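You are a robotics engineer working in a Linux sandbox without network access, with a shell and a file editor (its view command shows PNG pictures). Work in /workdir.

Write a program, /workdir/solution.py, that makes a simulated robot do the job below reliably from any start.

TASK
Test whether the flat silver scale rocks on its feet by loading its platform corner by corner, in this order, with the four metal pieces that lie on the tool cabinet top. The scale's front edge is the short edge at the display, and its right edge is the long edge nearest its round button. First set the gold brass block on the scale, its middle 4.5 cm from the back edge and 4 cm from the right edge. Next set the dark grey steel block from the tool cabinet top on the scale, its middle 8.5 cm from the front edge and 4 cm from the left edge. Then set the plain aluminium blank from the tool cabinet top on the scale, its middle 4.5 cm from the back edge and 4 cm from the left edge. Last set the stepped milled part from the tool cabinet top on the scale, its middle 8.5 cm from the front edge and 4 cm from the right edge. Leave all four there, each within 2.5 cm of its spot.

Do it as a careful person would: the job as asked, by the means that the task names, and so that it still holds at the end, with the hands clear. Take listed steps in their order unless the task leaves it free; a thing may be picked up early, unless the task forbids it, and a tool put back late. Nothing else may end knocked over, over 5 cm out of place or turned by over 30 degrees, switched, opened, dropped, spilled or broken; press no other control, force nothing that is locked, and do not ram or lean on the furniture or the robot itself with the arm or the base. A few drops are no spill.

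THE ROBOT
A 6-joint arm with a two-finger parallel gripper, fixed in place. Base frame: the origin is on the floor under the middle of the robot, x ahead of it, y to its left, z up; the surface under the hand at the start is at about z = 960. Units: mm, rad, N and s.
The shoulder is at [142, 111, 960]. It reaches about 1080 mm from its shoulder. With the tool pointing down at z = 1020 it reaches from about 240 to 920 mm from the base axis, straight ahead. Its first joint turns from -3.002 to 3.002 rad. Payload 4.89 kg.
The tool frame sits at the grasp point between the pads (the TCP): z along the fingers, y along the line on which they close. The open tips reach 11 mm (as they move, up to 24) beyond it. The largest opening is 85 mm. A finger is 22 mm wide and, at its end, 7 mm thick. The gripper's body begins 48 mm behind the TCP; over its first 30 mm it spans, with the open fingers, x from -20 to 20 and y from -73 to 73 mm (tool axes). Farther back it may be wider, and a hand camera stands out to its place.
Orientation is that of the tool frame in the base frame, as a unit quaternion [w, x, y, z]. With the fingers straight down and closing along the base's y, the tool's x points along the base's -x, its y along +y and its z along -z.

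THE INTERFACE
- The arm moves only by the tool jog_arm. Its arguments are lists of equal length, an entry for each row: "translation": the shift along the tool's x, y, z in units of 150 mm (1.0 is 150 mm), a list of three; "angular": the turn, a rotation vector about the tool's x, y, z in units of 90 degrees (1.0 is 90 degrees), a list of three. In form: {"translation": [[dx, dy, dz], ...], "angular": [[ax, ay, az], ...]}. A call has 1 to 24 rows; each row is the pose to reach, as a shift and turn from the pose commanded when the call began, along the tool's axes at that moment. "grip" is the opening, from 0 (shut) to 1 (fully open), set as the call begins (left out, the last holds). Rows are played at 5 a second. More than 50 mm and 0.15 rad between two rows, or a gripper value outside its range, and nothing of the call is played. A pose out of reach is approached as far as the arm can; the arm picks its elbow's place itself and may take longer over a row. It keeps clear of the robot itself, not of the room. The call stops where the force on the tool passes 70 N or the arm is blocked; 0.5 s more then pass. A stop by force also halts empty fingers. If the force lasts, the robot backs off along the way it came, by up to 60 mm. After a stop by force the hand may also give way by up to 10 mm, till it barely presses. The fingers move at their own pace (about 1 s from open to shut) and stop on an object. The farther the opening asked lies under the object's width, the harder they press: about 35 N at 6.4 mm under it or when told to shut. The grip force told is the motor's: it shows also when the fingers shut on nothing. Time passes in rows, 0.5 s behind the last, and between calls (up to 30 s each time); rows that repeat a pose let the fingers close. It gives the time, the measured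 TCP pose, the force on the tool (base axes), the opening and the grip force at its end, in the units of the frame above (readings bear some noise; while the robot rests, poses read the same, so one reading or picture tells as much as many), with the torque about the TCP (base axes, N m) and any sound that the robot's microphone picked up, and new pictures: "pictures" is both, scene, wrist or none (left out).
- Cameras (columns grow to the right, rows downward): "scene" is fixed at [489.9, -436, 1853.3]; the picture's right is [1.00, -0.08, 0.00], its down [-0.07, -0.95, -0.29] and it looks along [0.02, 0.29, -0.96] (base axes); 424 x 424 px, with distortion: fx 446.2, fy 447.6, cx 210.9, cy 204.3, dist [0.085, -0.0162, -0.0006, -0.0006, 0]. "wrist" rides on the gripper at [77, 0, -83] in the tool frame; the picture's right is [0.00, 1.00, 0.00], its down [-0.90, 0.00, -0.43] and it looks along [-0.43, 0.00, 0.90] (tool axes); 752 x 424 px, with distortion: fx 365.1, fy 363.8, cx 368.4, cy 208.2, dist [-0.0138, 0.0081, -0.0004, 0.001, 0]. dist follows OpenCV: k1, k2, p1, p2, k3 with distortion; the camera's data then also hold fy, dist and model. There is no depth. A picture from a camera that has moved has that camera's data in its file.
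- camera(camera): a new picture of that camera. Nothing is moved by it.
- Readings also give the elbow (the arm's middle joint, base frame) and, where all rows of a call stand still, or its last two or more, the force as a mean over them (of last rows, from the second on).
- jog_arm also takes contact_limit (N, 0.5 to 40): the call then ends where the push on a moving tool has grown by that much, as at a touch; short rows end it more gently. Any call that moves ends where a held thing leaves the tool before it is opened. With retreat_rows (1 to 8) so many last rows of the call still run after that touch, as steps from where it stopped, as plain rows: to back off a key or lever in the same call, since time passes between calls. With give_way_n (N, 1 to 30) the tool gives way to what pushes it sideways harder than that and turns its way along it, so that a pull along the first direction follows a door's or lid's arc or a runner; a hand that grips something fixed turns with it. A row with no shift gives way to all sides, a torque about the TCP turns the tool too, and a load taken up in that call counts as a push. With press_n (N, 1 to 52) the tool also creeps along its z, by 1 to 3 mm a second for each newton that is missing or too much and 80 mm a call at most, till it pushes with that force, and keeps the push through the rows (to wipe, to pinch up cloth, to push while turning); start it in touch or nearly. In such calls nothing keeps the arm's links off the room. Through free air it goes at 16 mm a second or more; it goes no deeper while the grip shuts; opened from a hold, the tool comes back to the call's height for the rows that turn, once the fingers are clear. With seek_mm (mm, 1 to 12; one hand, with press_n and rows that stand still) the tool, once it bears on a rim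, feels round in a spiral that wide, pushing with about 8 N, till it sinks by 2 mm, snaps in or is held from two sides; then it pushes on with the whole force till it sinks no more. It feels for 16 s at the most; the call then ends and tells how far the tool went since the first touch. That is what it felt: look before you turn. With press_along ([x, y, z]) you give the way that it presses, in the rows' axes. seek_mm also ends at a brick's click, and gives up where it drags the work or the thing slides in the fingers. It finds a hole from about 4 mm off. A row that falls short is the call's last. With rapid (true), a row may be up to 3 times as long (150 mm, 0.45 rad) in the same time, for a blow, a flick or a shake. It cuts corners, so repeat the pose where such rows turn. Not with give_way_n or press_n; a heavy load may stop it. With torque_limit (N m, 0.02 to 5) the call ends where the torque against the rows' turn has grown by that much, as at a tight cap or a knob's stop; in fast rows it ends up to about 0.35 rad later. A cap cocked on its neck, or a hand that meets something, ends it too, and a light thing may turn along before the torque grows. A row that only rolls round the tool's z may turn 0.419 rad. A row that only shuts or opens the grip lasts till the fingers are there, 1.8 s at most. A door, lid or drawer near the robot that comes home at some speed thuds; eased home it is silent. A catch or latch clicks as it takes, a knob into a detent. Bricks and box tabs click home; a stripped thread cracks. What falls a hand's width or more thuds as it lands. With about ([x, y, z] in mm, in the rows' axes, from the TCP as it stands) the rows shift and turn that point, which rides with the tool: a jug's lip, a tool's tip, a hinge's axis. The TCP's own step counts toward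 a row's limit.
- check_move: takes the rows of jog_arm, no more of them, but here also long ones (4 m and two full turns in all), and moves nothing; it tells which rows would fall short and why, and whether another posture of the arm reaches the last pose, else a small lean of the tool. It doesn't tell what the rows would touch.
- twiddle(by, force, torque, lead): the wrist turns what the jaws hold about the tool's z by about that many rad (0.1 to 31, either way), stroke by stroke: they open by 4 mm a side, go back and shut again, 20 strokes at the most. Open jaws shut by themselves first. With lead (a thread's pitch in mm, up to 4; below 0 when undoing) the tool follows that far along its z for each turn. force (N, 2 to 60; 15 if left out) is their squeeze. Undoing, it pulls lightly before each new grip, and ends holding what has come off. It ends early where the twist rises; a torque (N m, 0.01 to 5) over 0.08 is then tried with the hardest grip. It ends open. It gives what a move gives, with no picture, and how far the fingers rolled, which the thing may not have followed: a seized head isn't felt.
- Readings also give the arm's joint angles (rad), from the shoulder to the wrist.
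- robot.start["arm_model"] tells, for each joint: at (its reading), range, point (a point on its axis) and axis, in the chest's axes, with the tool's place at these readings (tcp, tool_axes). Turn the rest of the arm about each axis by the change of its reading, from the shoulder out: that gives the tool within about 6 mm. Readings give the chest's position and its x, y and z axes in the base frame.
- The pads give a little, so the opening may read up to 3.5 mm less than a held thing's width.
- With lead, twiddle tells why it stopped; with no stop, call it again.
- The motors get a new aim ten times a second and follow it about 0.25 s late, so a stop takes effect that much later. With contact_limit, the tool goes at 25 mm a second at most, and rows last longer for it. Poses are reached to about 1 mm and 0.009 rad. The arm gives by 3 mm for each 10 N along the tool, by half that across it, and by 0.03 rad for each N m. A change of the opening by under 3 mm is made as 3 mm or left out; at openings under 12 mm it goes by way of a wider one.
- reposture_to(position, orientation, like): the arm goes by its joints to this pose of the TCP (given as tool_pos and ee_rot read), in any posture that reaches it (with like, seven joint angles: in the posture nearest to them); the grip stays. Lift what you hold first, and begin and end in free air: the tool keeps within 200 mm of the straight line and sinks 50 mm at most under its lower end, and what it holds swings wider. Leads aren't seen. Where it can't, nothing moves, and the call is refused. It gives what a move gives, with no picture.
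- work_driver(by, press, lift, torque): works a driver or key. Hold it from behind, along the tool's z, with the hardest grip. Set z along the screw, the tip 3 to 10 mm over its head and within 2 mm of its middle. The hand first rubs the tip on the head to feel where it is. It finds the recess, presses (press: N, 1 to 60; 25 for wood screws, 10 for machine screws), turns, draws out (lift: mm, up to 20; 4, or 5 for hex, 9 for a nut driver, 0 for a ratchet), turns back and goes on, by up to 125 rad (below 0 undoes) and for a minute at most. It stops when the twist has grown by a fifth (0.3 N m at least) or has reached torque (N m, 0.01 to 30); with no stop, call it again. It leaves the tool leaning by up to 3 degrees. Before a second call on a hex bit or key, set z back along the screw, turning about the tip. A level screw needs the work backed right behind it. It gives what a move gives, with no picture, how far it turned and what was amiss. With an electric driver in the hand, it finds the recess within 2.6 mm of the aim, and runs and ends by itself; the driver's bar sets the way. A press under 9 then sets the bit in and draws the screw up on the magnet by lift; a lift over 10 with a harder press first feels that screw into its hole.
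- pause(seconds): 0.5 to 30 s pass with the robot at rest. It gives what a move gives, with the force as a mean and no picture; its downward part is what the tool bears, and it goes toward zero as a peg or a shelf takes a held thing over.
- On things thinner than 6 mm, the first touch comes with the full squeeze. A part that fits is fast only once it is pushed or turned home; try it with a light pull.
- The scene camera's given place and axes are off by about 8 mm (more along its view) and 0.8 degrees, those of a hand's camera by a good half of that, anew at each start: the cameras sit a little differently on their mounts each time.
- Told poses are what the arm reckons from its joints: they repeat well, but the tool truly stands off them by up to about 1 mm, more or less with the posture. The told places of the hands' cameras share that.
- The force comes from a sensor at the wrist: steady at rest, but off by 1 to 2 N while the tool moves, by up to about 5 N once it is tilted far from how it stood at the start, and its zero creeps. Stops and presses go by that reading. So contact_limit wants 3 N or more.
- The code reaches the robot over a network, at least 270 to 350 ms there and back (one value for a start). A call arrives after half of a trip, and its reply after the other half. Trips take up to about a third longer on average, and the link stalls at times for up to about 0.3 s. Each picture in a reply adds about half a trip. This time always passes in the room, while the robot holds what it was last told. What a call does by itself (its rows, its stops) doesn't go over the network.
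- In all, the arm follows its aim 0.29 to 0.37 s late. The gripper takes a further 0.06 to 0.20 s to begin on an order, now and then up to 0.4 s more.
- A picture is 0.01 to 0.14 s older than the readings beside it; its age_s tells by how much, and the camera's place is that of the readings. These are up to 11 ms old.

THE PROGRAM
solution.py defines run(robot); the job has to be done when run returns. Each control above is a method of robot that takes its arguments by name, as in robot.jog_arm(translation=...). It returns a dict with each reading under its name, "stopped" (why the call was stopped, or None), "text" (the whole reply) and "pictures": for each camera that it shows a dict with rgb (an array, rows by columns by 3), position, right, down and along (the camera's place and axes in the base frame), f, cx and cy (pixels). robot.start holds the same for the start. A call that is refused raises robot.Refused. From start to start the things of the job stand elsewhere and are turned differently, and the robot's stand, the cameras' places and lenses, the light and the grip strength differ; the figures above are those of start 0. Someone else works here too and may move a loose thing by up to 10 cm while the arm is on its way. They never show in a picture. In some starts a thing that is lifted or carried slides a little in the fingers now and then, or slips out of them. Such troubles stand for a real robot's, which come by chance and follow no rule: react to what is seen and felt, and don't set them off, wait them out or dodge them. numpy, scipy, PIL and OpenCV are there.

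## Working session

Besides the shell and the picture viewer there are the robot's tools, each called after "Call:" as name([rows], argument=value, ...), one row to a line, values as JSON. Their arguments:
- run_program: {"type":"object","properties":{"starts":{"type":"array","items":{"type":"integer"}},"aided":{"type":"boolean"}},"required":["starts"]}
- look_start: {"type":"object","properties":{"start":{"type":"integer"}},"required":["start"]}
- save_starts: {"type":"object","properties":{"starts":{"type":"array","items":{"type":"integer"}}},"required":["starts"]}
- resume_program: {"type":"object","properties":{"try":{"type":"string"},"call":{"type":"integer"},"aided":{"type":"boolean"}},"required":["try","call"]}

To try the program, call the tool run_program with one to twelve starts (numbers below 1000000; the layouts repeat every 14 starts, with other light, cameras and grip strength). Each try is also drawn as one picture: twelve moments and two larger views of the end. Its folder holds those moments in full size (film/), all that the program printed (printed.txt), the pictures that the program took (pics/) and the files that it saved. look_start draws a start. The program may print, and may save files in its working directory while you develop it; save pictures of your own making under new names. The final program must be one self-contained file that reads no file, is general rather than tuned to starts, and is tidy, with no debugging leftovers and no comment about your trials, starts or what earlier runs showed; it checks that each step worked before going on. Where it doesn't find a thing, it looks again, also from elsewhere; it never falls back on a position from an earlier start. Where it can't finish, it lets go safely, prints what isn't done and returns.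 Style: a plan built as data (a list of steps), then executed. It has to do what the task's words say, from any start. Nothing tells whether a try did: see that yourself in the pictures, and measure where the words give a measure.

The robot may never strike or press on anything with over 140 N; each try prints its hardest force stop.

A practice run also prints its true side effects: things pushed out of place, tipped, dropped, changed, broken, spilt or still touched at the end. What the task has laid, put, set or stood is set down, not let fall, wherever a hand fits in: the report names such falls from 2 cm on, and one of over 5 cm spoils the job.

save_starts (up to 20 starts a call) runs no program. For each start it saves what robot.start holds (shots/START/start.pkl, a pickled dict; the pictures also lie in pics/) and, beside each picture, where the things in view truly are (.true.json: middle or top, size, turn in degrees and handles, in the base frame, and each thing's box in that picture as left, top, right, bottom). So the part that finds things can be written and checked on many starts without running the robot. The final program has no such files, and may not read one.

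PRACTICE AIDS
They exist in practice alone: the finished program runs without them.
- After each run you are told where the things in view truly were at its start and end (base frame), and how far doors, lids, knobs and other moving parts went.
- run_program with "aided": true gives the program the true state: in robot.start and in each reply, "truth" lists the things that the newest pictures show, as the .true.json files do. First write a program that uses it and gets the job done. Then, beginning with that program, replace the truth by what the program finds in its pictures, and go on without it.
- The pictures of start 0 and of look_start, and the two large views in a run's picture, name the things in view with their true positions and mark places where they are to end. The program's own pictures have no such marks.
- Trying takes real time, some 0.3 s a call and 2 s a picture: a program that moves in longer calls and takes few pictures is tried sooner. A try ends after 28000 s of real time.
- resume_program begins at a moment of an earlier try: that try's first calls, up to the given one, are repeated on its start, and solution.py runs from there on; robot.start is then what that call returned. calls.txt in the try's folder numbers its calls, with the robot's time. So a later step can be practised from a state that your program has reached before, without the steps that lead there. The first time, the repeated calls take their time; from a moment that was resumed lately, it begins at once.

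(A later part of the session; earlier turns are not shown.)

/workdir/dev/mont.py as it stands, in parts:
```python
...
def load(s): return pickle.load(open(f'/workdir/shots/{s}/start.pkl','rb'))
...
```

View /workdir/dev/m_a.png

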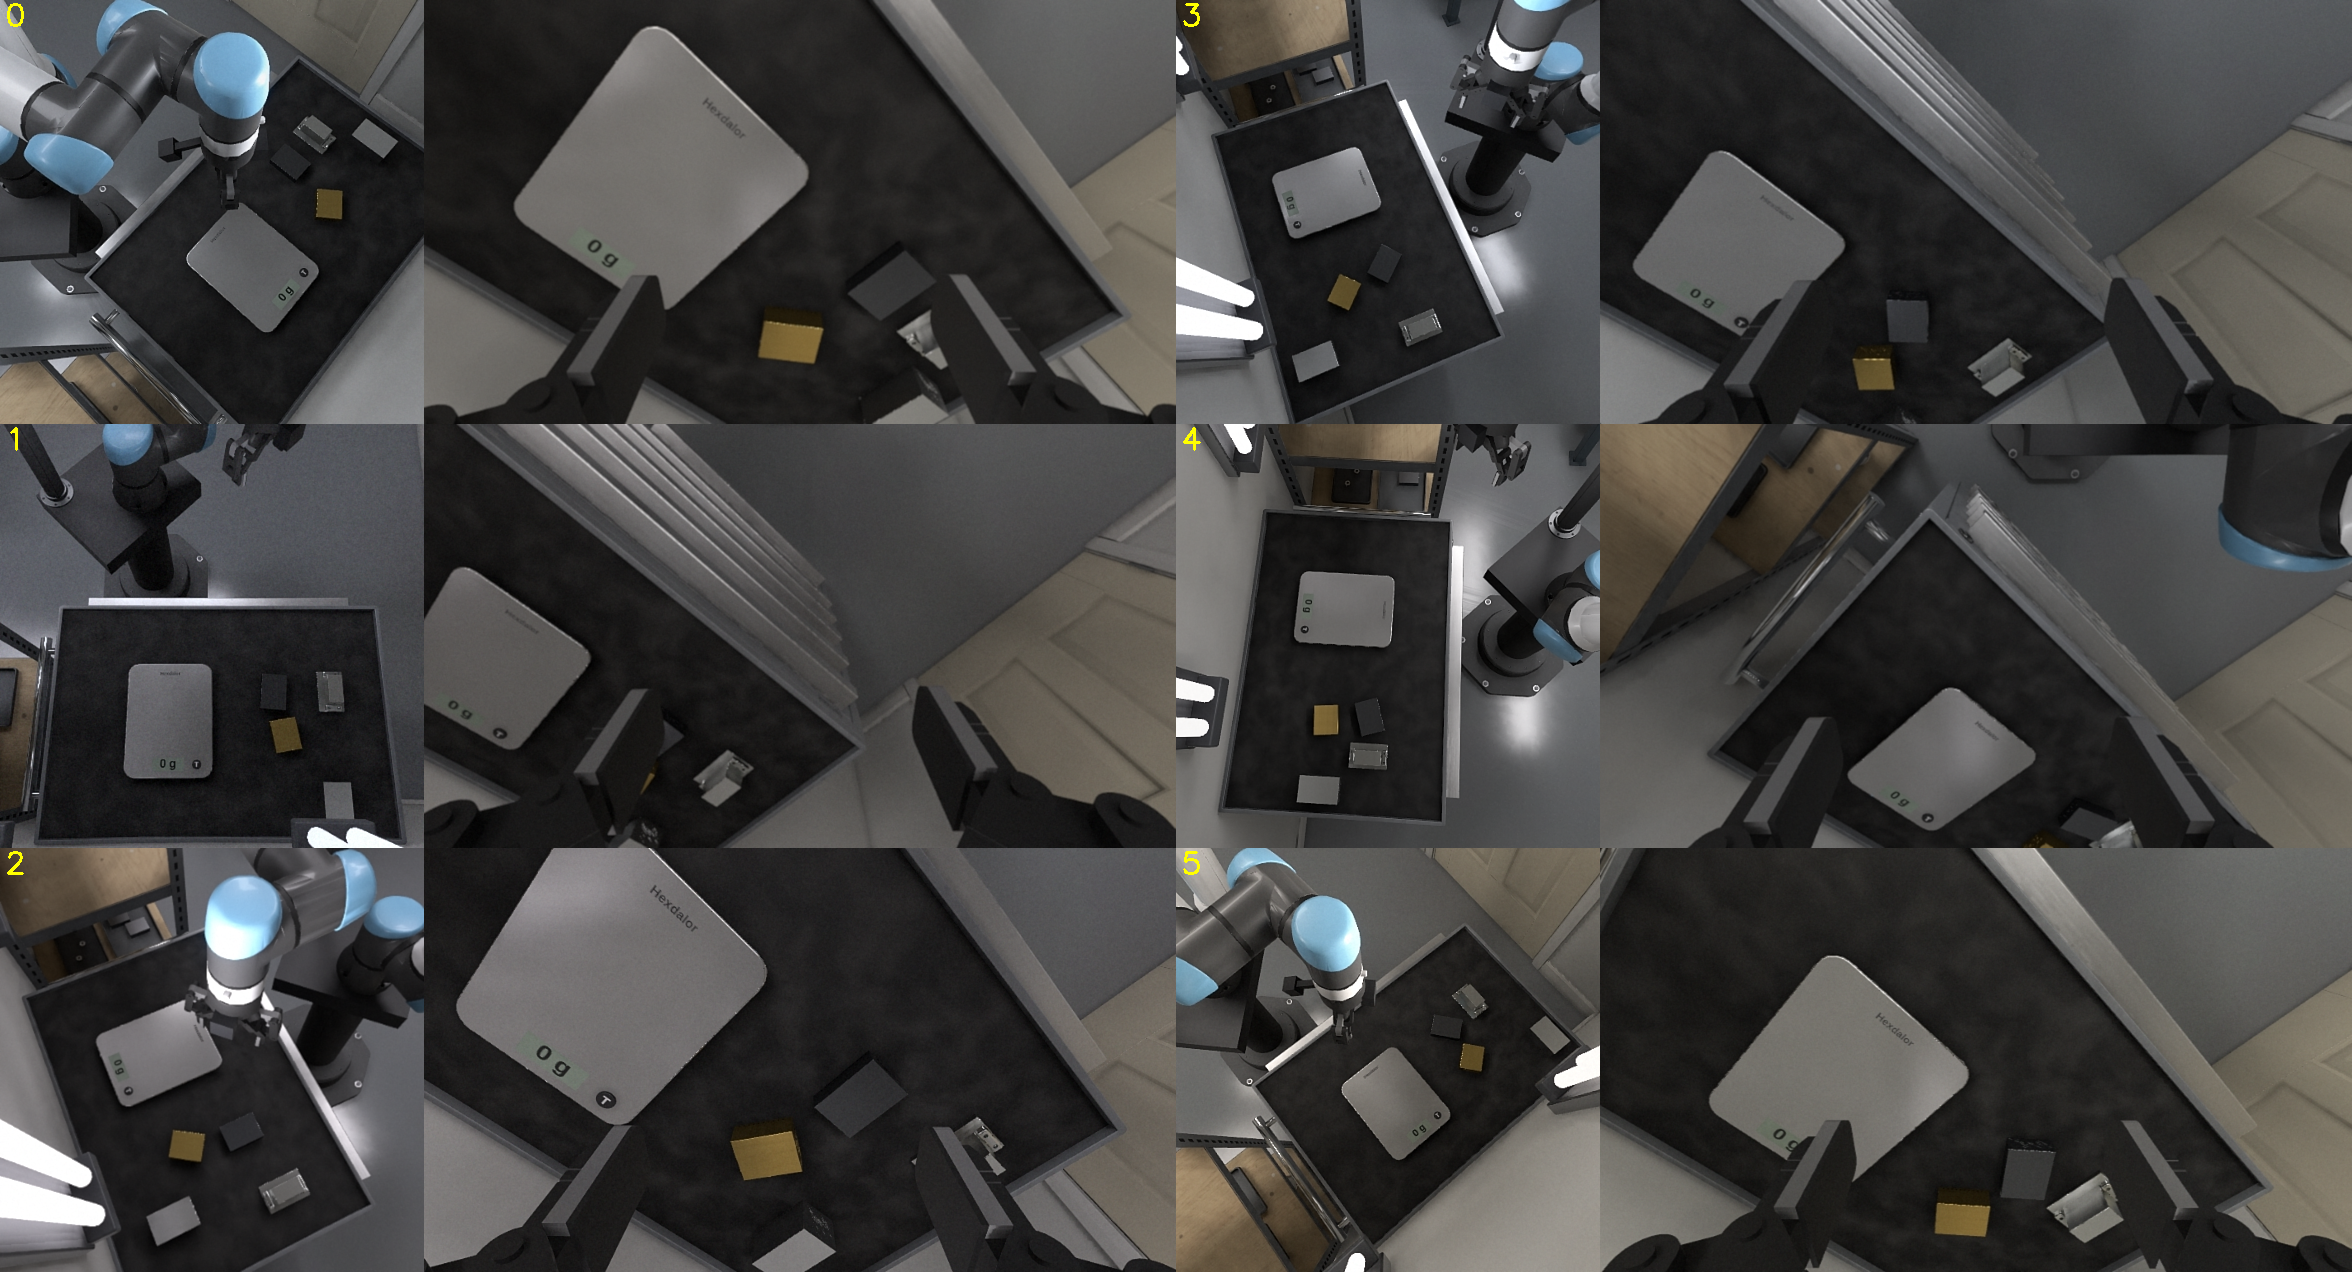

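View /workdir/dev/m_b.png

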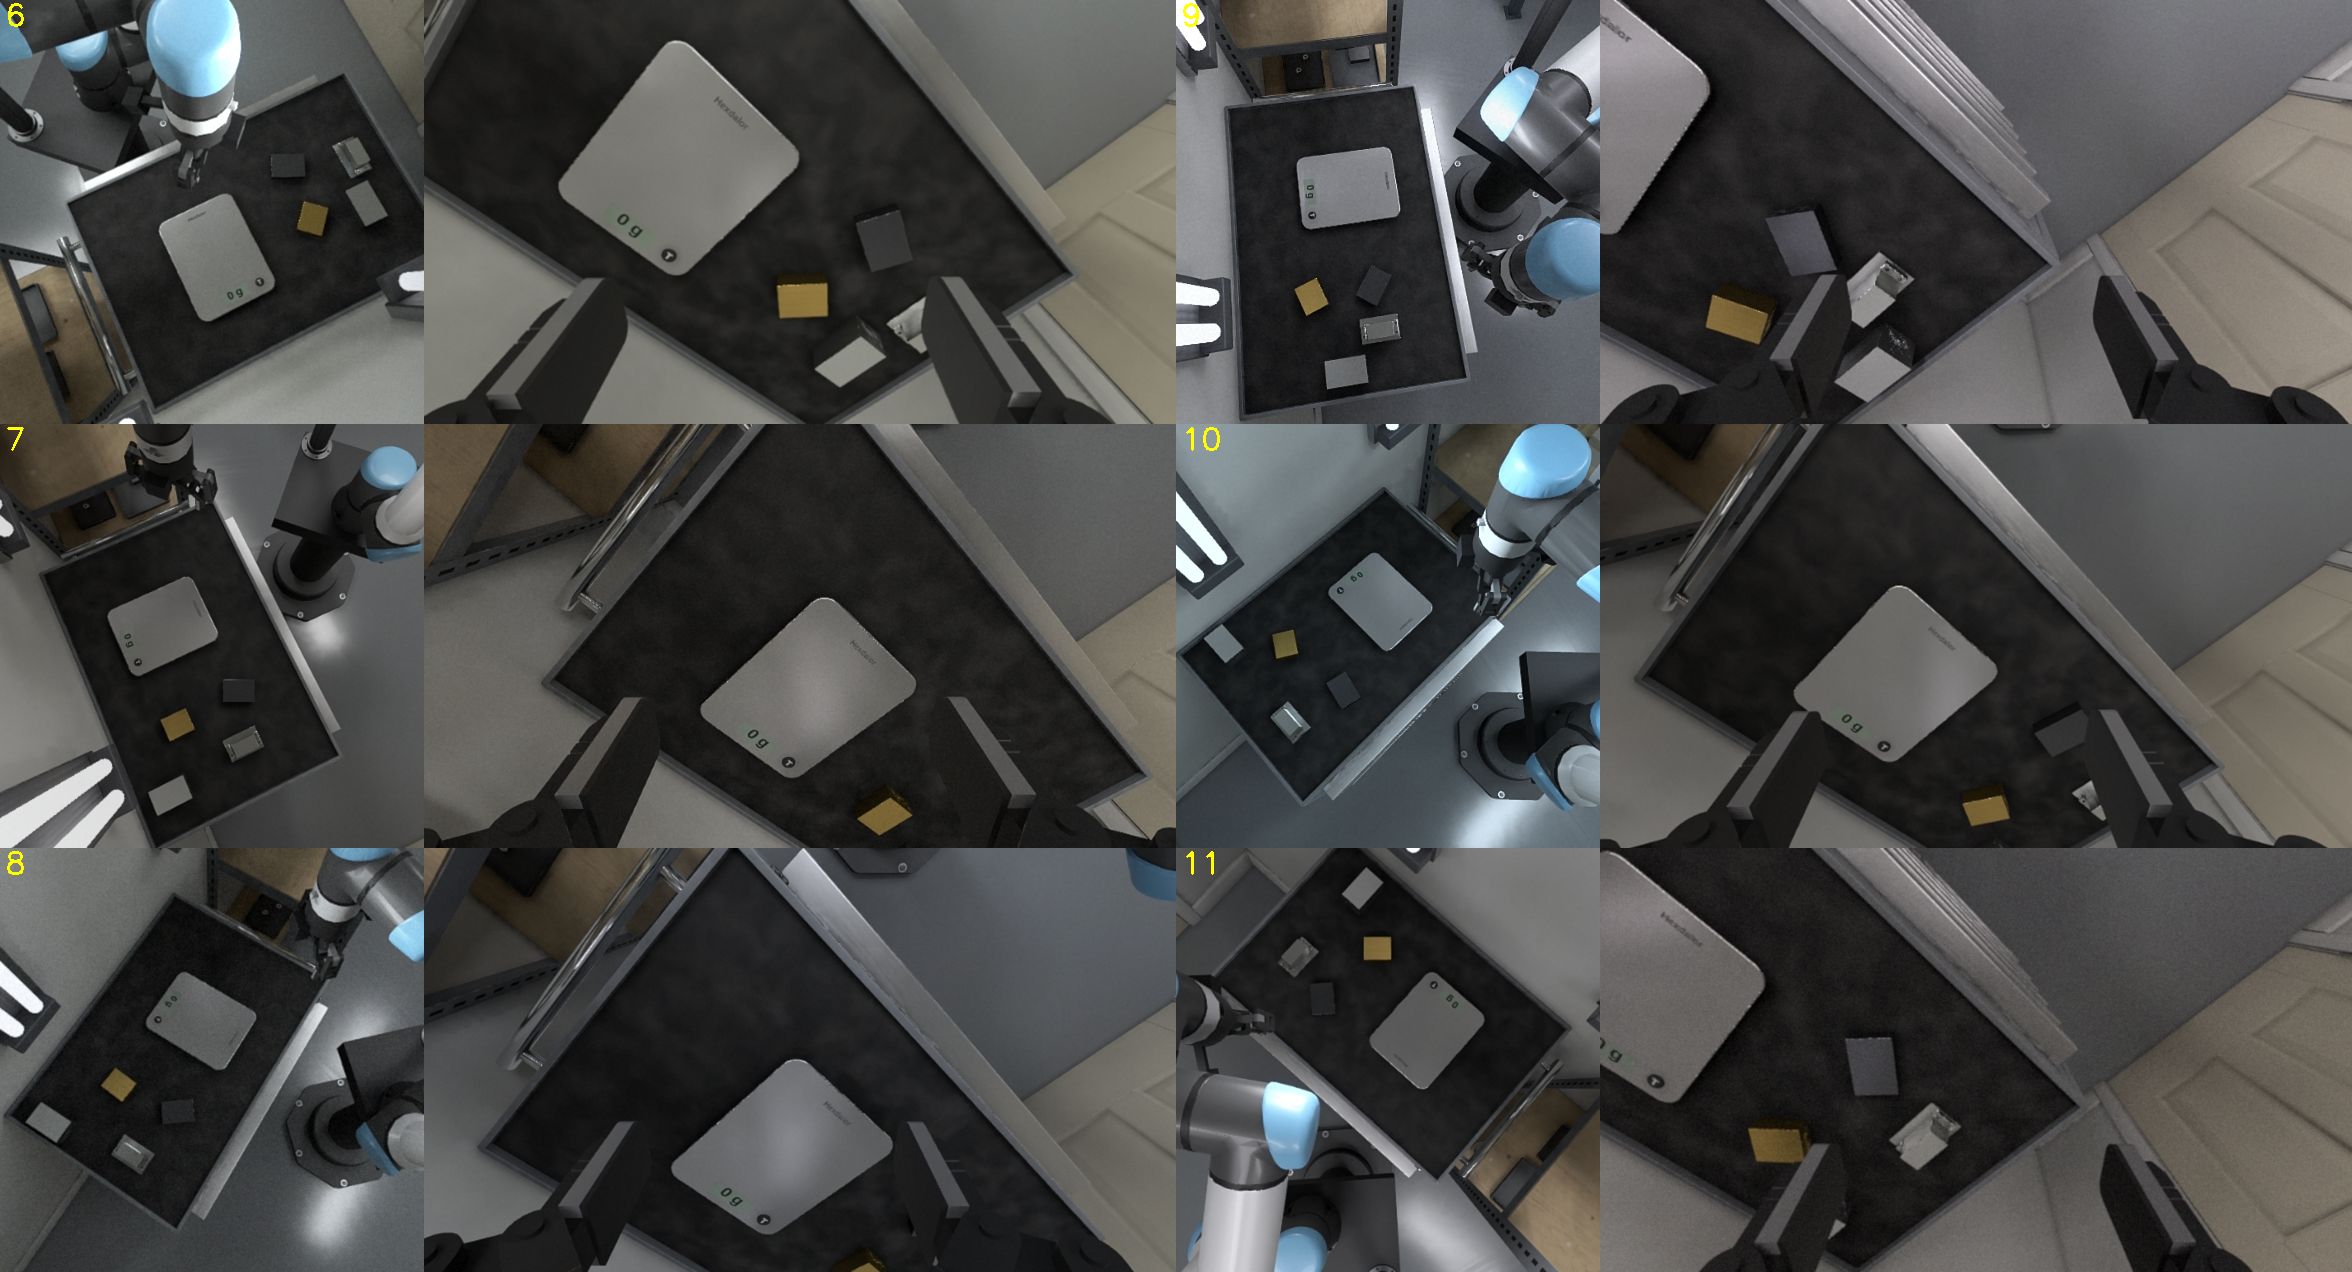

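View /workdir/dev/m_c.png

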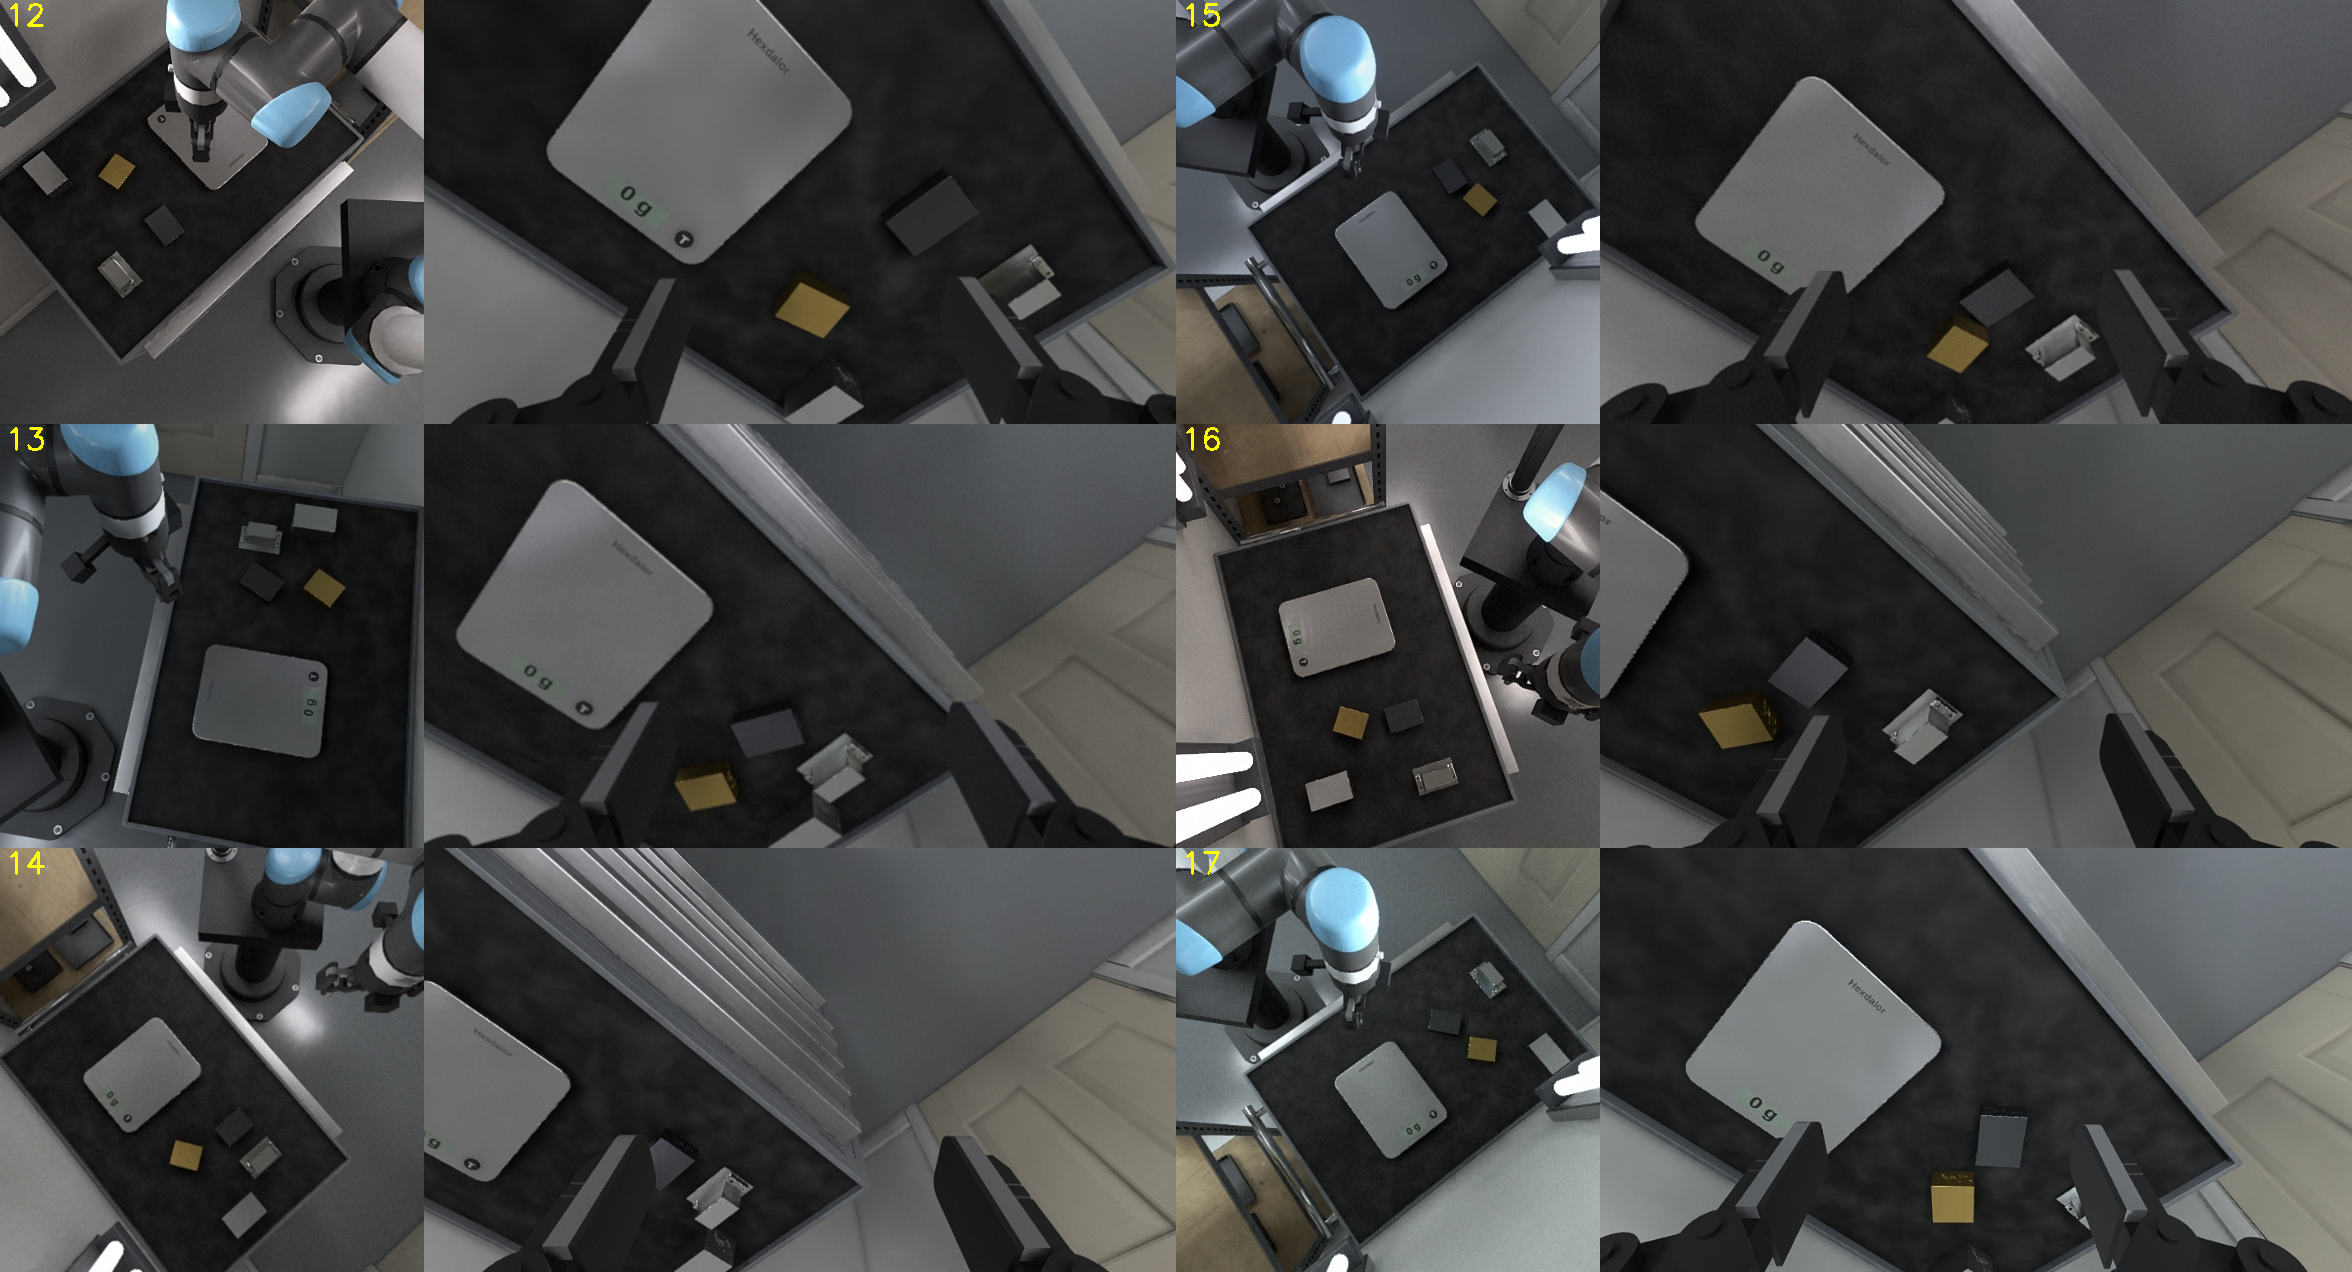

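```bash
cd /workdir; python3 -c "
import pickle,json
for s in range(20):
    d=pickle.load(open(f'shots/{s}/start.pkl','rb'))
    print(s,d['tool_pos'],d['ee_rot'],d['joint angles'],d['pictures']['scene']['position'],d['pictures']['scene']['f'],d['pictures']['wrist']['f'])
    T={}
    for c in ('scene','wrist'):
        for t in json.load(open(f'shots/{s}/pics/000_{c}.true.json'))['things']: T[t['name']]=t
    for n in sorted(T):
        t=T[n]
        if 'pan' in n: continue
        print('    ',n,t.get('centre'),t.get('size'),t.get('yaw'),t.get('axis') if 'drawer' in n else '')
"
```

```text
0 [531.3, -179.8, 1184.5] [0.002, 0.0, 1.0, 0.0] [-0.634, -0.01, 0.0, 1.475, 1.468, 1.569, -0.634] [ 489.9 -436.  1853.3] 446.2 365.1
     aluminium blank [853.0, -53.0, 980.0] [50.0, 80.0, 40.0] 45.0 
     brass block [747.0, -185.0, 972.0] [50.0, 60.0, 25.0] 171.0 
     parts scale [580.0, -298.0, 969.0] [170.0, 220.0, 18.0] 45.0 
     parts scale tare button [680.0, -320.0, 979.0] None None 
     steel block [680.0, -86.0, 970.0] [50.0, 70.0, 20.0] 45.0 
     top tool cabinet drawer [579.0, -155.0, 872.0] None None [-0.71, 0.71, 0.0]
     unchecked part [740.0, -22.0, 980.0] [50.0, 80.0, 39.0] 45.0 
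1 [432.2, 3.0, 1274.2] [0.0, 0.0, 1.0, -0.001] [-0.36, -0.278, 0.0, 1.461, 1.187, 1.571, -0.36] [ 700.7 -382.5 1909.1] 454.8 365.1
     aluminium blank [918.0, -260.0, 980.0] [50.0, 80.0, 40.0] 45.0 
     brass block [768.0, -234.0, 972.0] [50.0, 60.0, 25.0] 55.0 
     steel block [695.0, -188.0, 970.0] [50.0, 70.0, 20.0] 41.0 
     unchecked part [776.0, -103.0, 980.0] [50.0, 80.0, 39.0] 45.0 
2 [511.7, -228.7, 1183.9] [0.0, 0.0, 1.0, 0.0] [-0.737, -0.003, 0.0, 1.47, 1.466, 1.571, -0.737] [ 814.3 -155.5 1862.4] 462.4 365.1
     aluminium blank [805.0, -224.0, 980.0] [50.0, 80.0, 40.0] 45.0 
     brass block [677.0, -250.0, 972.0] [50.0, 60.0, 25.0] 12.0 
     parts scale [517.0, -375.0, 969.0] [170.0, 220.0, 18.0] 45.0 
     parts scale tare button [617.0, -397.0, 979.0] None None 
     steel block [616.0, -163.0, 970.0] [50.0, 70.0, 20.0] 45.0 
     top tool cabinet drawer [509.0, -226.0, 872.0] None None [-0.71, 0.71, 0.0]
     unchecked part [689.0, -55.0, 980.0] [50.0, 80.0, 39.0] 45.0 
3 [427.1, -106.9, 1262.1] [0.0, 0.0, 1.0, -0.001] [-0.641, -0.264, 0.0, 1.487, 1.223, 1.573, -0.641] [ 849.3 -111.3 1880.4] 417.9 365.1
     aluminium blank [923.0, -229.0, 980.0] [50.0, 80.0, 40.0] 45.0 
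     brass block [781.0, -238.0, 972.0] [50.0, 60.0, 25.0] 90.0 
     parts scale [590.0, -378.0, 969.0] [170.0, 220.0, 18.0] 45.0 
     steel block [689.0, -185.0, 970.0] [50.0, 70.0, 20.0] -93.0 
     top tool cabinet drawer [579.0, -226.0, 872.0] None None [-0.71, 0.71, 0.0]
     unchecked part [779.0, -62.0, 980.0] [50.0, 80.0, 39.0] 45.0 
4 [249.7, -296.4, 1271.1] [-0.001, -0.001, 1.0, 0.001] [-1.391, -0.326, 0.0, 1.501, 1.175, 1.573, -1.393] [ 654.7  -54.3 1903. ] 421.8 365.1
     aluminium blank [834.0, -79.0, 980.0] [50.0, 80.0, 40.0] 45.0 
     brass block [740.0, -175.0, 972.0] [50.0, 60.0, 25.0] -40.0 
     parts scale [551.0, -339.0, 969.0] [170.0, 220.0, 18.0] 45.0 
     steel block [667.0, -120.0, 970.0] [50.0, 70.0, 20.0] 152.0 
     unchecked part [721.0, -61.0, 980.0] [50.0, 80.0, 39.0] 45.0 
5 [519.7, -209.9, 1194.5] [0.0, -0.001, 1.0, -0.001] [-0.696, -0.003, 0.0, 1.442, 1.44, 1.573, -0.698] [ 624.8 -452.6 1897.1] 392.7 365.1
     aluminium blank [969.0, -152.0, 980.0] [50.0, 80.0, 40.0] 45.0 
     brass block [796.0, -221.0, 972.0] [50.0, 60.0, 25.0] -5.0 
     parts scale [625.0, -342.0, 969.0] [170.0, 220.0, 18.0] 45.0 
     parts scale tare button [725.0, -364.0, 979.0] None None 
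     steel block [732.0, -149.0, 970.0] [50.0, 70.0, 20.0] 85.0 
     top tool cabinet drawer [615.0, -190.0, 872.0] None None [-0.71, 0.71, 0.0]
     unchecked part [787.0, -73.0, 980.0] [50.0, 80.0, 39.0] 45.0 
6 [416.5, -224.8, 1270.1] [0.0, 0.001, 1.0, -0.001] [-0.885, -0.164, 0.0, 1.389, 1.227, 1.571, -0.885] [ 490.  -412.  1870.8] 439.8 365.1
     aluminium blank [735.0, -144.0, 980.0] [50.0, 80.0, 40.0] 45.0 
     brass block [646.0, -206.0, 972.0] [50.0, 60.0, 25.0] -177.0 
     parts scale [482.0, -341.0, 969.0] [170.0, 220.0, 18.0] 45.0 
     parts scale tare button [582.0, -363.0, 979.0] None None 
     steel block [565.0, -113.0, 970.0] [50.0, 70.0, 20.0] -71.0 
     top tool cabinet drawer [473.0, -190.0, 872.0] None None [-0.71, 0.71, 0.0]
     unchecked part [690.0, -47.0, 980.0] [50.0, 80.0, 39.0] 45.0 
7 [401.5, -390.9, 1258.8] [0.0, 0.0, 1.0, 0.0] [-1.114, 0.065, 0.0, 1.203, 1.267, 1.571, -1.114] [ 697.6 -215.7 1921.5] 410.5 365.1
     aluminium blank [924.0, -226.0, 980.0] [50.0, 80.0, 40.0] 45.0 
     brass block [786.0, -263.0, 972.0] [50.0, 60.0, 25.0] 45.0 
     parts scale [588.0, -376.0, 969.0] [170.0, 220.0, 18.0] 45.0 
     parts scale tare button [688.0, -398.0, 979.0] None None 
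     steel block [670.0, -159.0, 970.0] [50.0, 70.0, 20.0] -160.0 
     unchecked part [776.0, -110.0, 980.0] [50.0, 80.0, 39.0] 45.0 
8 [332.2, -297.6, 1219.4] [0.0, 0.0, 1.0, -0.001] [-1.168, -0.243, 0.0, 1.585, 1.344, 1.571, -1.169] [ 597.4   41.3 1913.4] 416.0 365.1
     aluminium blank [911.0, -141.0, 980.0] [50.0, 80.0, 40.0] 45.0 
     brass block [757.0, -191.0, 972.0] [50.0, 60.0, 25.0] 41.0 
     parts scale [542.0, -303.0, 969.0] [170.0, 220.0, 18.0] 45.0 
     parts scale tare button [642.0, -325.0, 979.0] None None 
     steel block [640.0, -103.0, 970.0] [50.0, 70.0, 20.0] 82.0 
     top tool cabinet drawer [544.0, -190.0, 872.0] None None [-0.71, 0.71, 0.0]
     unchecked part [754.0, -36.0, 980.0] [50.0, 80.0, 39.0] 45.0 
9 [547.7, 42.3, 1206.4] [0.0, 0.0, 1.0, 0.0] [-0.19, -0.037, 0.0, 1.443, 1.407, 1.571, -0.19] [ 707.1  -68.5 1912. ] 428.4 365.1
     aluminium blank [823.0, -71.0, 980.0] [50.0, 80.0, 40.0] 45.0 
     brass block [754.0, -218.0, 972.0] [50.0, 60.0, 25.0] -26.0 
     parts scale [519.0, -307.0, 969.0] [170.0, 220.0, 18.0] 45.0 
     parts scale tare button [619.0, -329.0, 979.0] None None 
     steel block [658.0, -128.0, 970.0] [50.0, 70.0, 20.0] -80.0 
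     top tool cabinet drawer [544.0, -190.0, 872.0] None None [-0.71, 0.71, 0.0]
     unchecked part [721.0, -65.0, 980.0] [50.0, 80.0, 39.0] 45.0 
10 [402.0, -201.6, 1281.1] [0.0, -0.001, 1.0, 0.001] [-0.878, -0.211, 0.0, 1.396, 1.183, 1.569, -0.88] [ 556.7   86.8 1889.9] 397.7 365.1
     aluminium blank [931.0, -167.0, 980.0] [50.0, 80.0, 40.0] 45.0 
     brass block [795.0, -172.0, 972.0] [50.0, 60.0, 25.0] 16.0 
     parts scale [574.0, -291.0, 969.0] [170.0, 220.0, 18.0] 45.0 
     parts scale tare button [674.0, -313.0, 979.0] None None 
     steel block [653.0, -66.0, 970.0] [50.0, 70.0, 20.0] -146.0 
     top tool cabinet drawer [579.0, -155.0, 872.0] None None [-0.71, 0.71, 0.0]
     unchecked part [770.0, 5.0, 980.0] [50.0, 80.0, 39.0] 45.0 
11 [496.0, 33.3, 1257.3] [0.0, 0.0, 1.0, 0.0] [-0.236, -0.136, 0.0, 1.4, 1.264, 1.571, -0.236] [ 392.4 -189.5 1909.6] 430.5 365.1
     aluminium blank [831.0, -177.0, 980.0] [50.0, 80.0, 40.0] 45.0 
     brass block [701.0, -202.0, 972.0] [50.0, 60.0, 25.0] -3.0 
     parts scale [514.0, -302.0, 969.0] [170.0, 220.0, 18.0] 45.0 
     steel block [596.0, -74.0, 970.0] [50.0, 70.0, 20.0] -89.0 
     top tool cabinet drawer [509.0, -155.0, 872.0] None None [-0.71, 0.71, 0.0]
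     unchecked part [697.0, -23.0, 980.0] [50.0, 80.0, 39.0] 45.0 
12 [517.9, -214.3, 1193.3] [0.0, 0.0, 1.0, 0.0] [-0.705, -0.003, 0.0, 1.445, 1.442, 1.571, -0.707] [ 503.    82.9 1877.2] 454.7 365.1
     aluminium blank [835.0, -185.0, 980.0] [50.0, 80.0, 40.0] 45.0 
     brass block [697.0, -200.0, 972.0] [50.0, 60.0, 25.0] 149.0 
     parts scale [513.0, -301.0, 969.0] [170.0, 220.0, 18.0] 45.0 
     parts scale tare button [613.0, -323.0, 979.0] None None 
     second tool cabinet drawer [509.0, -155.0, 779.0] None None [-0.71, 0.71, 0.0]
     steel block [591.0, -92.0, 970.0] [50.0, 70.0, 20.0] -139.0 
     top tool cabinet drawer [509.0, -155.0, 872.0] None None [-0.71, 0.71, 0.0]
     unchecked part [675.0, 8.0, 980.0] [50.0, 80.0, 39.0] 45.0 
13 [484.1, -130.1, 1217.8] [-0.001, 0.0, 1.0, 0.0] [-0.604, -0.143, 0.0, 1.511, 1.367, 1.573, -0.604] [ 372.  -423.3 1861. ] 506.7 365.1
     aluminium blank [844.0, -123.0, 980.0] [50.0, 80.0, 40.0] 45.0 
     brass block [774.0, -243.0, 972.0] [50.0, 60.0, 25.0] 15.0 
     parts scale [553.0, -341.0, 969.0] [170.0, 220.0, 18.0] 45.0 
     parts scale tare button [653.0, -363.0, 979.0] None None 
     steel block [688.0, -165.0, 970.0] [50.0, 70.0, 20.0] 18.0 
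     top tool cabinet drawer [579.0, -226.0, 872.0] None None [-0.71, 0.71, 0.0]
     unchecked part [745.0, -87.0, 980.0] [50.0, 80.0, 39.0] 45.0 
14 [440.7, 76.1, 1248.0] [0.001, 0.0, 1.0, 0.0] [-0.155, -0.26, 0.0, 1.522, 1.264, 1.571, -0.155] [ 641.5 -140.8 1894.3] 411.0 365.1
     aluminium blank [853.0, -53.0, 980.0] [50.0, 80.0, 40.0] 45.0 
     brass block [747.0, -185.0, 972.0] [50.0, 60.0, 25.0] 171.0 
     steel block [680.0, -86.0, 970.0] [50.0, 70.0, 20.0] 45.0 
     unchecked part [740.0, -22.0, 980.0] [50.0, 80.0, 39.0] 45.0 
15 [503.8, -218.6, 1222.2] [0.0, 0.0, 1.0, -0.001] [-0.731, -0.019, 0.0, 1.388, 1.37, 1.573, -0.731] [ 587.6 -438.8 1908.6] 412.3 365.1
     aluminium blank [918.0, -260.0, 980.0] [50.0, 80.0, 40.0] 45.0 
     brass block [768.0, -234.0, 972.0] [50.0, 60.0, 25.0] 55.0 
     parts scale [585.0, -373.0, 969.0] [170.0, 220.0, 18.0] 45.0 
     parts scale tare button [684.0, -395.0, 979.0] None None 
     steel block [695.0, -188.0, 970.0] [50.0, 70.0, 20.0] 41.0 
     top tool cabinet drawer [579.0, -226.0, 872.0] None None [-0.71, 0.71, 0.0]
     unchecked part [776.0, -103.0, 980.0] [50.0, 80.0, 39.0] 45.0 
16 [503.9, -0.1, 1205.8] [0.001, 0.0, 1.0, -0.001] [-0.307, -0.15, 0.0, 1.546, 1.398, 1.571, -0.307] [ 687.  -167.8 1898.7] 455.0 365.1
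     aluminium blank [805.0, -224.0, 980.0] [50.0, 80.0, 40.0] 45.0 
     brass block [677.0, -250.0, 972.0] [50.0, 60.0, 25.0] 12.0 
     parts scale [517.0, -376.0, 969.0] [170.0, 220.0, 18.0] 45.0 
     steel block [616.0, -163.0, 970.0] [50.0, 70.0, 20.0] 45.0 
     top tool cabinet drawer [509.0, -226.0, 872.0] None None [-0.71, 0.71, 0.0]
     unchecked part [689.0, -55.0, 980.0] [50.0, 80.0, 39.0] 45.0 
17 [511.2, -229.9, 1212.2] [0.0, 0.0, 1.0, 0.0] [-0.738, 0.005, 0.0, 1.388, 1.393, 1.571, -0.738] [ 592.1 -463.9 1902.8] 409.0 365.1
     aluminium blank [923.0, -229.0, 980.0] [50.0, 80.0, 40.0] 45.0 
     brass block [781.0, -238.0, 972.0] [50.0, 60.0, 25.0] 90.0 
     parts scale [590.0, -378.0, 969.0] [170.0, 220.0, 18.0] 45.0 
     parts scale tare button [689.0, -400.0, 979.0] None None 
     steel block [689.0, -185.0, 970.0] [50.0, 70.0, 20.0] -93.0 
     top tool cabinet drawer [579.0, -226.0, 872.0] None None [-0.71, 0.71, 0.0]
     unchecked part [779.0, -62.0, 980.0] [50.0, 80.0, 39.0] 45.0 
18 [325.6, -423.3, 1184.5] [0.0, 0.0, 1.0, 0.0] [-1.281, -0.019, 0.0, 1.484, 1.464, 1.571, -1.281] [ 599.8 -168.1 1912. ] 420.8 365.1
     aluminium blank [834.0, -79.0, 980.0] [50.0, 80.0, 40.0] 45.0 
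     brass block [740.0, -176.0, 972.0] [50.0, 60.0, 25.0] -40.0 
     parts scale [551.0, -339.0, 969.0] [170.0, 220.0, 18.0] 45.0 
     parts scale tare button [650.0, -361.0, 979.0] None None 
     steel block [667.0, -120.0, 970.0] [50.0, 70.0, 20.0] 152.0 
     top tool cabinet drawer [544.0, -190.0, 872.0] None None [-0.71, 0.71, 0.0]
     unchecked part [721.0, -61.0, 980.0] [50.0, 80.0, 39.0] 45.0 
19 [422.8, -368.1, 1233.8] [0.0, 0.0, 1.0, 0.002] [-1.056, 0.044, 0.0, 1.292, 1.332, 1.569, -1.056] [ 470.3   15.3 1878.7] 418.3 365.1
     aluminium blank [969.0, -152.0, 980.0] [50.0, 80.0, 40.0] 45.0 
     brass block [796.0, -221.0, 972.0] [50.0, 60.0, 25.0] -5.0 
     parts scale [625.0, -342.0, 969.0] [170.0, 220.0, 18.0] 45.0 
     parts scale tare button [725.0, -364.0, 979.0] None None 
     steel block [732.0, -149.0, 970.0] [50.0, 70.0, 20.0] 85.0 
     top tool cabinet drawer [615.0, -190.0, 872.0] None None [-0.71, 0.71, 0.0]
     unchecked part [787.0, -73.0, 980.0] [50.0, 80.0, 39.0] 45.0 
```

```bash
cd /workdir; cat > dev/common.py <<'E'
import pickle,json,numpy as np,cv2
from scipy.spatial.transform import Rotation as Rot
def load(s): return pickle.load(open(f'/workdir/shots/{s}/start.pkl','rb'))
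def truth(s):
    T={}
    for ss in (s%14,s%14+14,s):
        for c in ('scene','wrist'):
            try:
                for t in json.load(open(f'/workdir/shots/{ss}/pics/000_{c}.true.json'))['things']: T[t['name']]=t
            except FileNotFoundError: pass
    return T
def proj(p,P):
    R=np.array([p['right'],p['down'],p['along']]);c=(P-np.array(p['position']))@R.T
    x=c[...,0]/c[...,2];y=c[...,1]/c[...,2];k1,k2,p1,p2,k3=p['dist'];r2=x*x+y*y
    g=1+k1*r2+k2*r2*r2+k3*r2**3
    return np.stack([p['f']*(x*g+2*p1*x*y+p2*(r2+2*x*x))+p['cx'],p['fy']*(y*g+p1*(r2+2*y*y)+2*p2*x*y)+p['cy']],-1)
def ray(p,uv):
    K=np.array([[p['f'],0,p['cx']],[0,p['fy'],p['cy']],[0,0,1]])
    n=cv2.undistortPoints(np.array(uv,float).reshape(-1,1,2),K,np.array(p['dist'],float)).reshape(-1,2)
    R=np.array([p['right'],p['down'],p['along']])
    d=np.c_[n,np.ones(len(n))]@R
    return d/np.linalg.norm(d,axis=1)[:,None]
def quatR(q): return Rot.from_quat([q[1],q[2],q[3],q[0]]).as_matrix()
E
cat > dev/t1.py <<'E'
from common import *
np.set_printoptions(precision=2,suppress=True)
for s in range(20):
    d=load(s);p=d['pictures']['wrist'];R=quatR(d['ee_rot'])
    Rc=np.array([p['right'],p['down'],p['along']])@R
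    print(s,R.T@(p['position']-np.array(d['tool_pos'])),Rc[0],Rc[2],p['cx'],p['cy'],p['dist'],d['chest position'],d['grip_width'])
ims=[]
for s in (0,1,4,5,7,13):
    d=load(s);p=d['pictures']['scene'];T=truth(s);c=np.array(T['top tool cabinet drawer']['centre'][:2])
    u=np.array([1,1])/2**.5;v=np.array([1,-1])/2**.5
    a,b=np.meshgrid(np.arange(-500,500,1.5),np.arange(-300,500,1.5))
    P=np.dstack([c[0]+a*u[0]+b*v[0],c[1]+a*u[1]+b*v[1],np.full(a.shape,960.)])
    m=proj(p,P).astype(np.float32)
    im=cv2.remap(p['rgb'],m[...,0],m[...,1],cv2.INTER_CUBIC)
    im=(255*(im/255.)**.6).astype(np.uint8)
    for k in range(-400,500,100):
        cv2.putText(im,str(k),(int((k+500)/1.5),12),0,.4,(255,255,0)); cv2.line(im,(int((k+500)/1.5),0),(int((k+500)/1.5),20),(255,255,0))
        cv2.putText(im,str(k),(0,int((k+300)/1.5)),0,.4,(255,255,0))
    ims.append(im)
cv2.imwrite('/workdir/dev/o.png',np.vstack([np.hstack(ims[:3]),np.hstack(ims[3:])])[...,::-1])
E
cd dev; python3 t1.py
```

```text
0 [ 76.27  -0.1  -82.81] [0. 1. 0.] [-0.43 -0.    0.9 ] 368.4 208.2 [-0.01  0.01 -0.    0.    0.  ] [0.1, -0.0, 960.1] 85.1
1 [ 76.9    0.23 -82.9 ] [ 0.  1. -0.] [-0.43  0.    0.9 ] 368.4 208.2 [-0.01  0.01 -0.    0.    0.  ] [-0.0, 0.1, 960.2] 85.1
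2 [ 76.    0.5 -82.7] [-0.  1.  0.] [-0.43 -0.    0.9 ] 368.4 208.2 [-0.01  0.01 -0.    0.    0.  ] [0.2, 0.2, 960.1] 85.1
3 [ 77.     0.83 -82.6 ] [ 0.  1. -0.] [-0.43  0.    0.9 ] 368.4 208.2 [-0.01  0.01 -0.    0.    0.  ] [0.0, 0.1, 960.1] 85.3
4 [ 76.27  -0.08 -82.75] [-0.  1.  0.] [-0.43 -0.    0.9 ] 368.4 208.2 [-0.01  0.01 -0.    0.    0.  ] [0.1, -0.0, 960.1] 85.1
5 [ 77.3   -0.31 -82.7 ] [-0.  1. -0.] [-0.43 -0.    0.9 ] 368.4 208.2 [-0.01  0.01 -0.    0.    0.  ] [-0.1, 0.1, 960.2] 85.0
6 [ 76.1   -0.42 -82.4 ] [-0.  1. -0.] [-0.43  0.    0.9 ] 368.4 208.2 [-0.01  0.01 -0.    0.    0.  ] [0.0, 0.1, 960.1] 85.1
7 [ 76.3  -1.  -82.4] [-0.  1. -0.] [-0.43  0.    0.9 ] 368.4 208.2 [-0.01  0.01 -0.    0.    0.  ] [0.1, 0.2, 960.0] 85.2
8 [ 77.2    0.33 -82.7 ] [ 0.  1. -0.] [-0.43  0.    0.9 ] 368.4 208.2 [-0.01  0.01 -0.    0.    0.  ] [-0.1, 0.0, 960.1] 85.2
9 [ 76.1   0.5 -82.7] [ 0.  1. -0.] [-0.43  0.    0.9 ] 368.4 208.2 [-0.01  0.01 -0.    0.    0.  ] [-0.2, 0.2, 960.0] 85.0
10 [ 76.6    0.22 -82.4 ] [0. 1. 0.] [-0.43 -0.    0.9 ] 368.4 208.2 [-0.01  0.01 -0.    0.    0.  ] [-0.0, 0.1, 959.8] 85.2
11 [ 77.1   0.5 -82.8] [-0.  1. -0.] [-0.43 -0.    0.9 ] 368.4 208.2 [-0.01  0.01 -0.    0.    0.  ] [-0.0, 0.0, 959.8] 85.3
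12 [ 76.8   0.9 -82.6] [-0.  1. -0.] [-0.43  0.    0.9 ] 368.4 208.2 [-0.01  0.01 -0.    0.    0.  ] [-0.1, 0.0, 960.0] 85.1
13 [ 77.46   0.3  -82.15] [0. 1. 0.] [-0.43  0.    0.9 ] 368.4 208.2 [-0.01  0.01 -0.    0.    0.  ] [-0.1, 0.2, 960.0] 85.3
14 [ 76.74  -0.6  -82.55] [-0.  1. -0.] [-0.43  0.    0.9 ] 368.4 208.2 [-0.01  0.01 -0.    0.    0.  ] [0.1, 0.1, 960.1] 85.3
15 [ 76.4   -0.36 -82.5 ] [-0.  1.  0.] [-0.43 -0.    0.9 ] 368.4 208.2 [-0.01  0.01 -0.    0.    0.  ] [0.1, -0.1, 960.1] 85.1
16 [ 76.33   0.13 -83.05] [ 0.  1. -0.] [-0.43  0.    0.9 ] 368.4 208.2 [-0.01  0.01 -0.    0.    0.  ] [0.0, 0.1, 960.1] 85.1
17 [ 77.2  -0.5 -82.5] [-0.  1. -0.] [-0.43  0.    0.9 ] 368.4 208.2 [-0.01  0.01 -0.    0.    0.  ] [-0.0, -0.2, 960.0] 85.1
18 [ 76.8   0.7 -82.6] [-0.  1. -0.] [-0.43  0.    0.9 ] 368.4 208.2 [-0.01  0.01 -0.    0.    0.  ] [0.1, -0.0, 959.9] 85.1
19 [ 77.4    0.43 -82.5 ] [-0.  1.  0.] [-0.43 -0.    0.9 ] 368.4 208.2 [-0.01  0.01 -0.    0.    0.  ] [-0.1, -0.1, 959.9] 85.3Traceback (most recent call last):
  File "/workdir/dev/t1.py", line 9, in <module>
    d=load(s);p=d['pictures']['scene'];T=truth(s);c=np.array(T['top tool cabinet drawer']['centre'][:2])
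                                                             ~^^^^^^^^^^^^^^^^^^^^^^^^^^^
KeyError: 'top tool cabinet drawer'
```

View /workdir/dev/o.png

```text
The path /workdir/dev/o.png does not exist. Please provide a valid path.
```

```bash
cd /workdir/dev; sed -i 's/for s in (0,1,4,5,7,13)/for s in (0,1,4,5,9,13)/' t1.py; python3 t1.py >/dev/null
```

```text
(no output)
```

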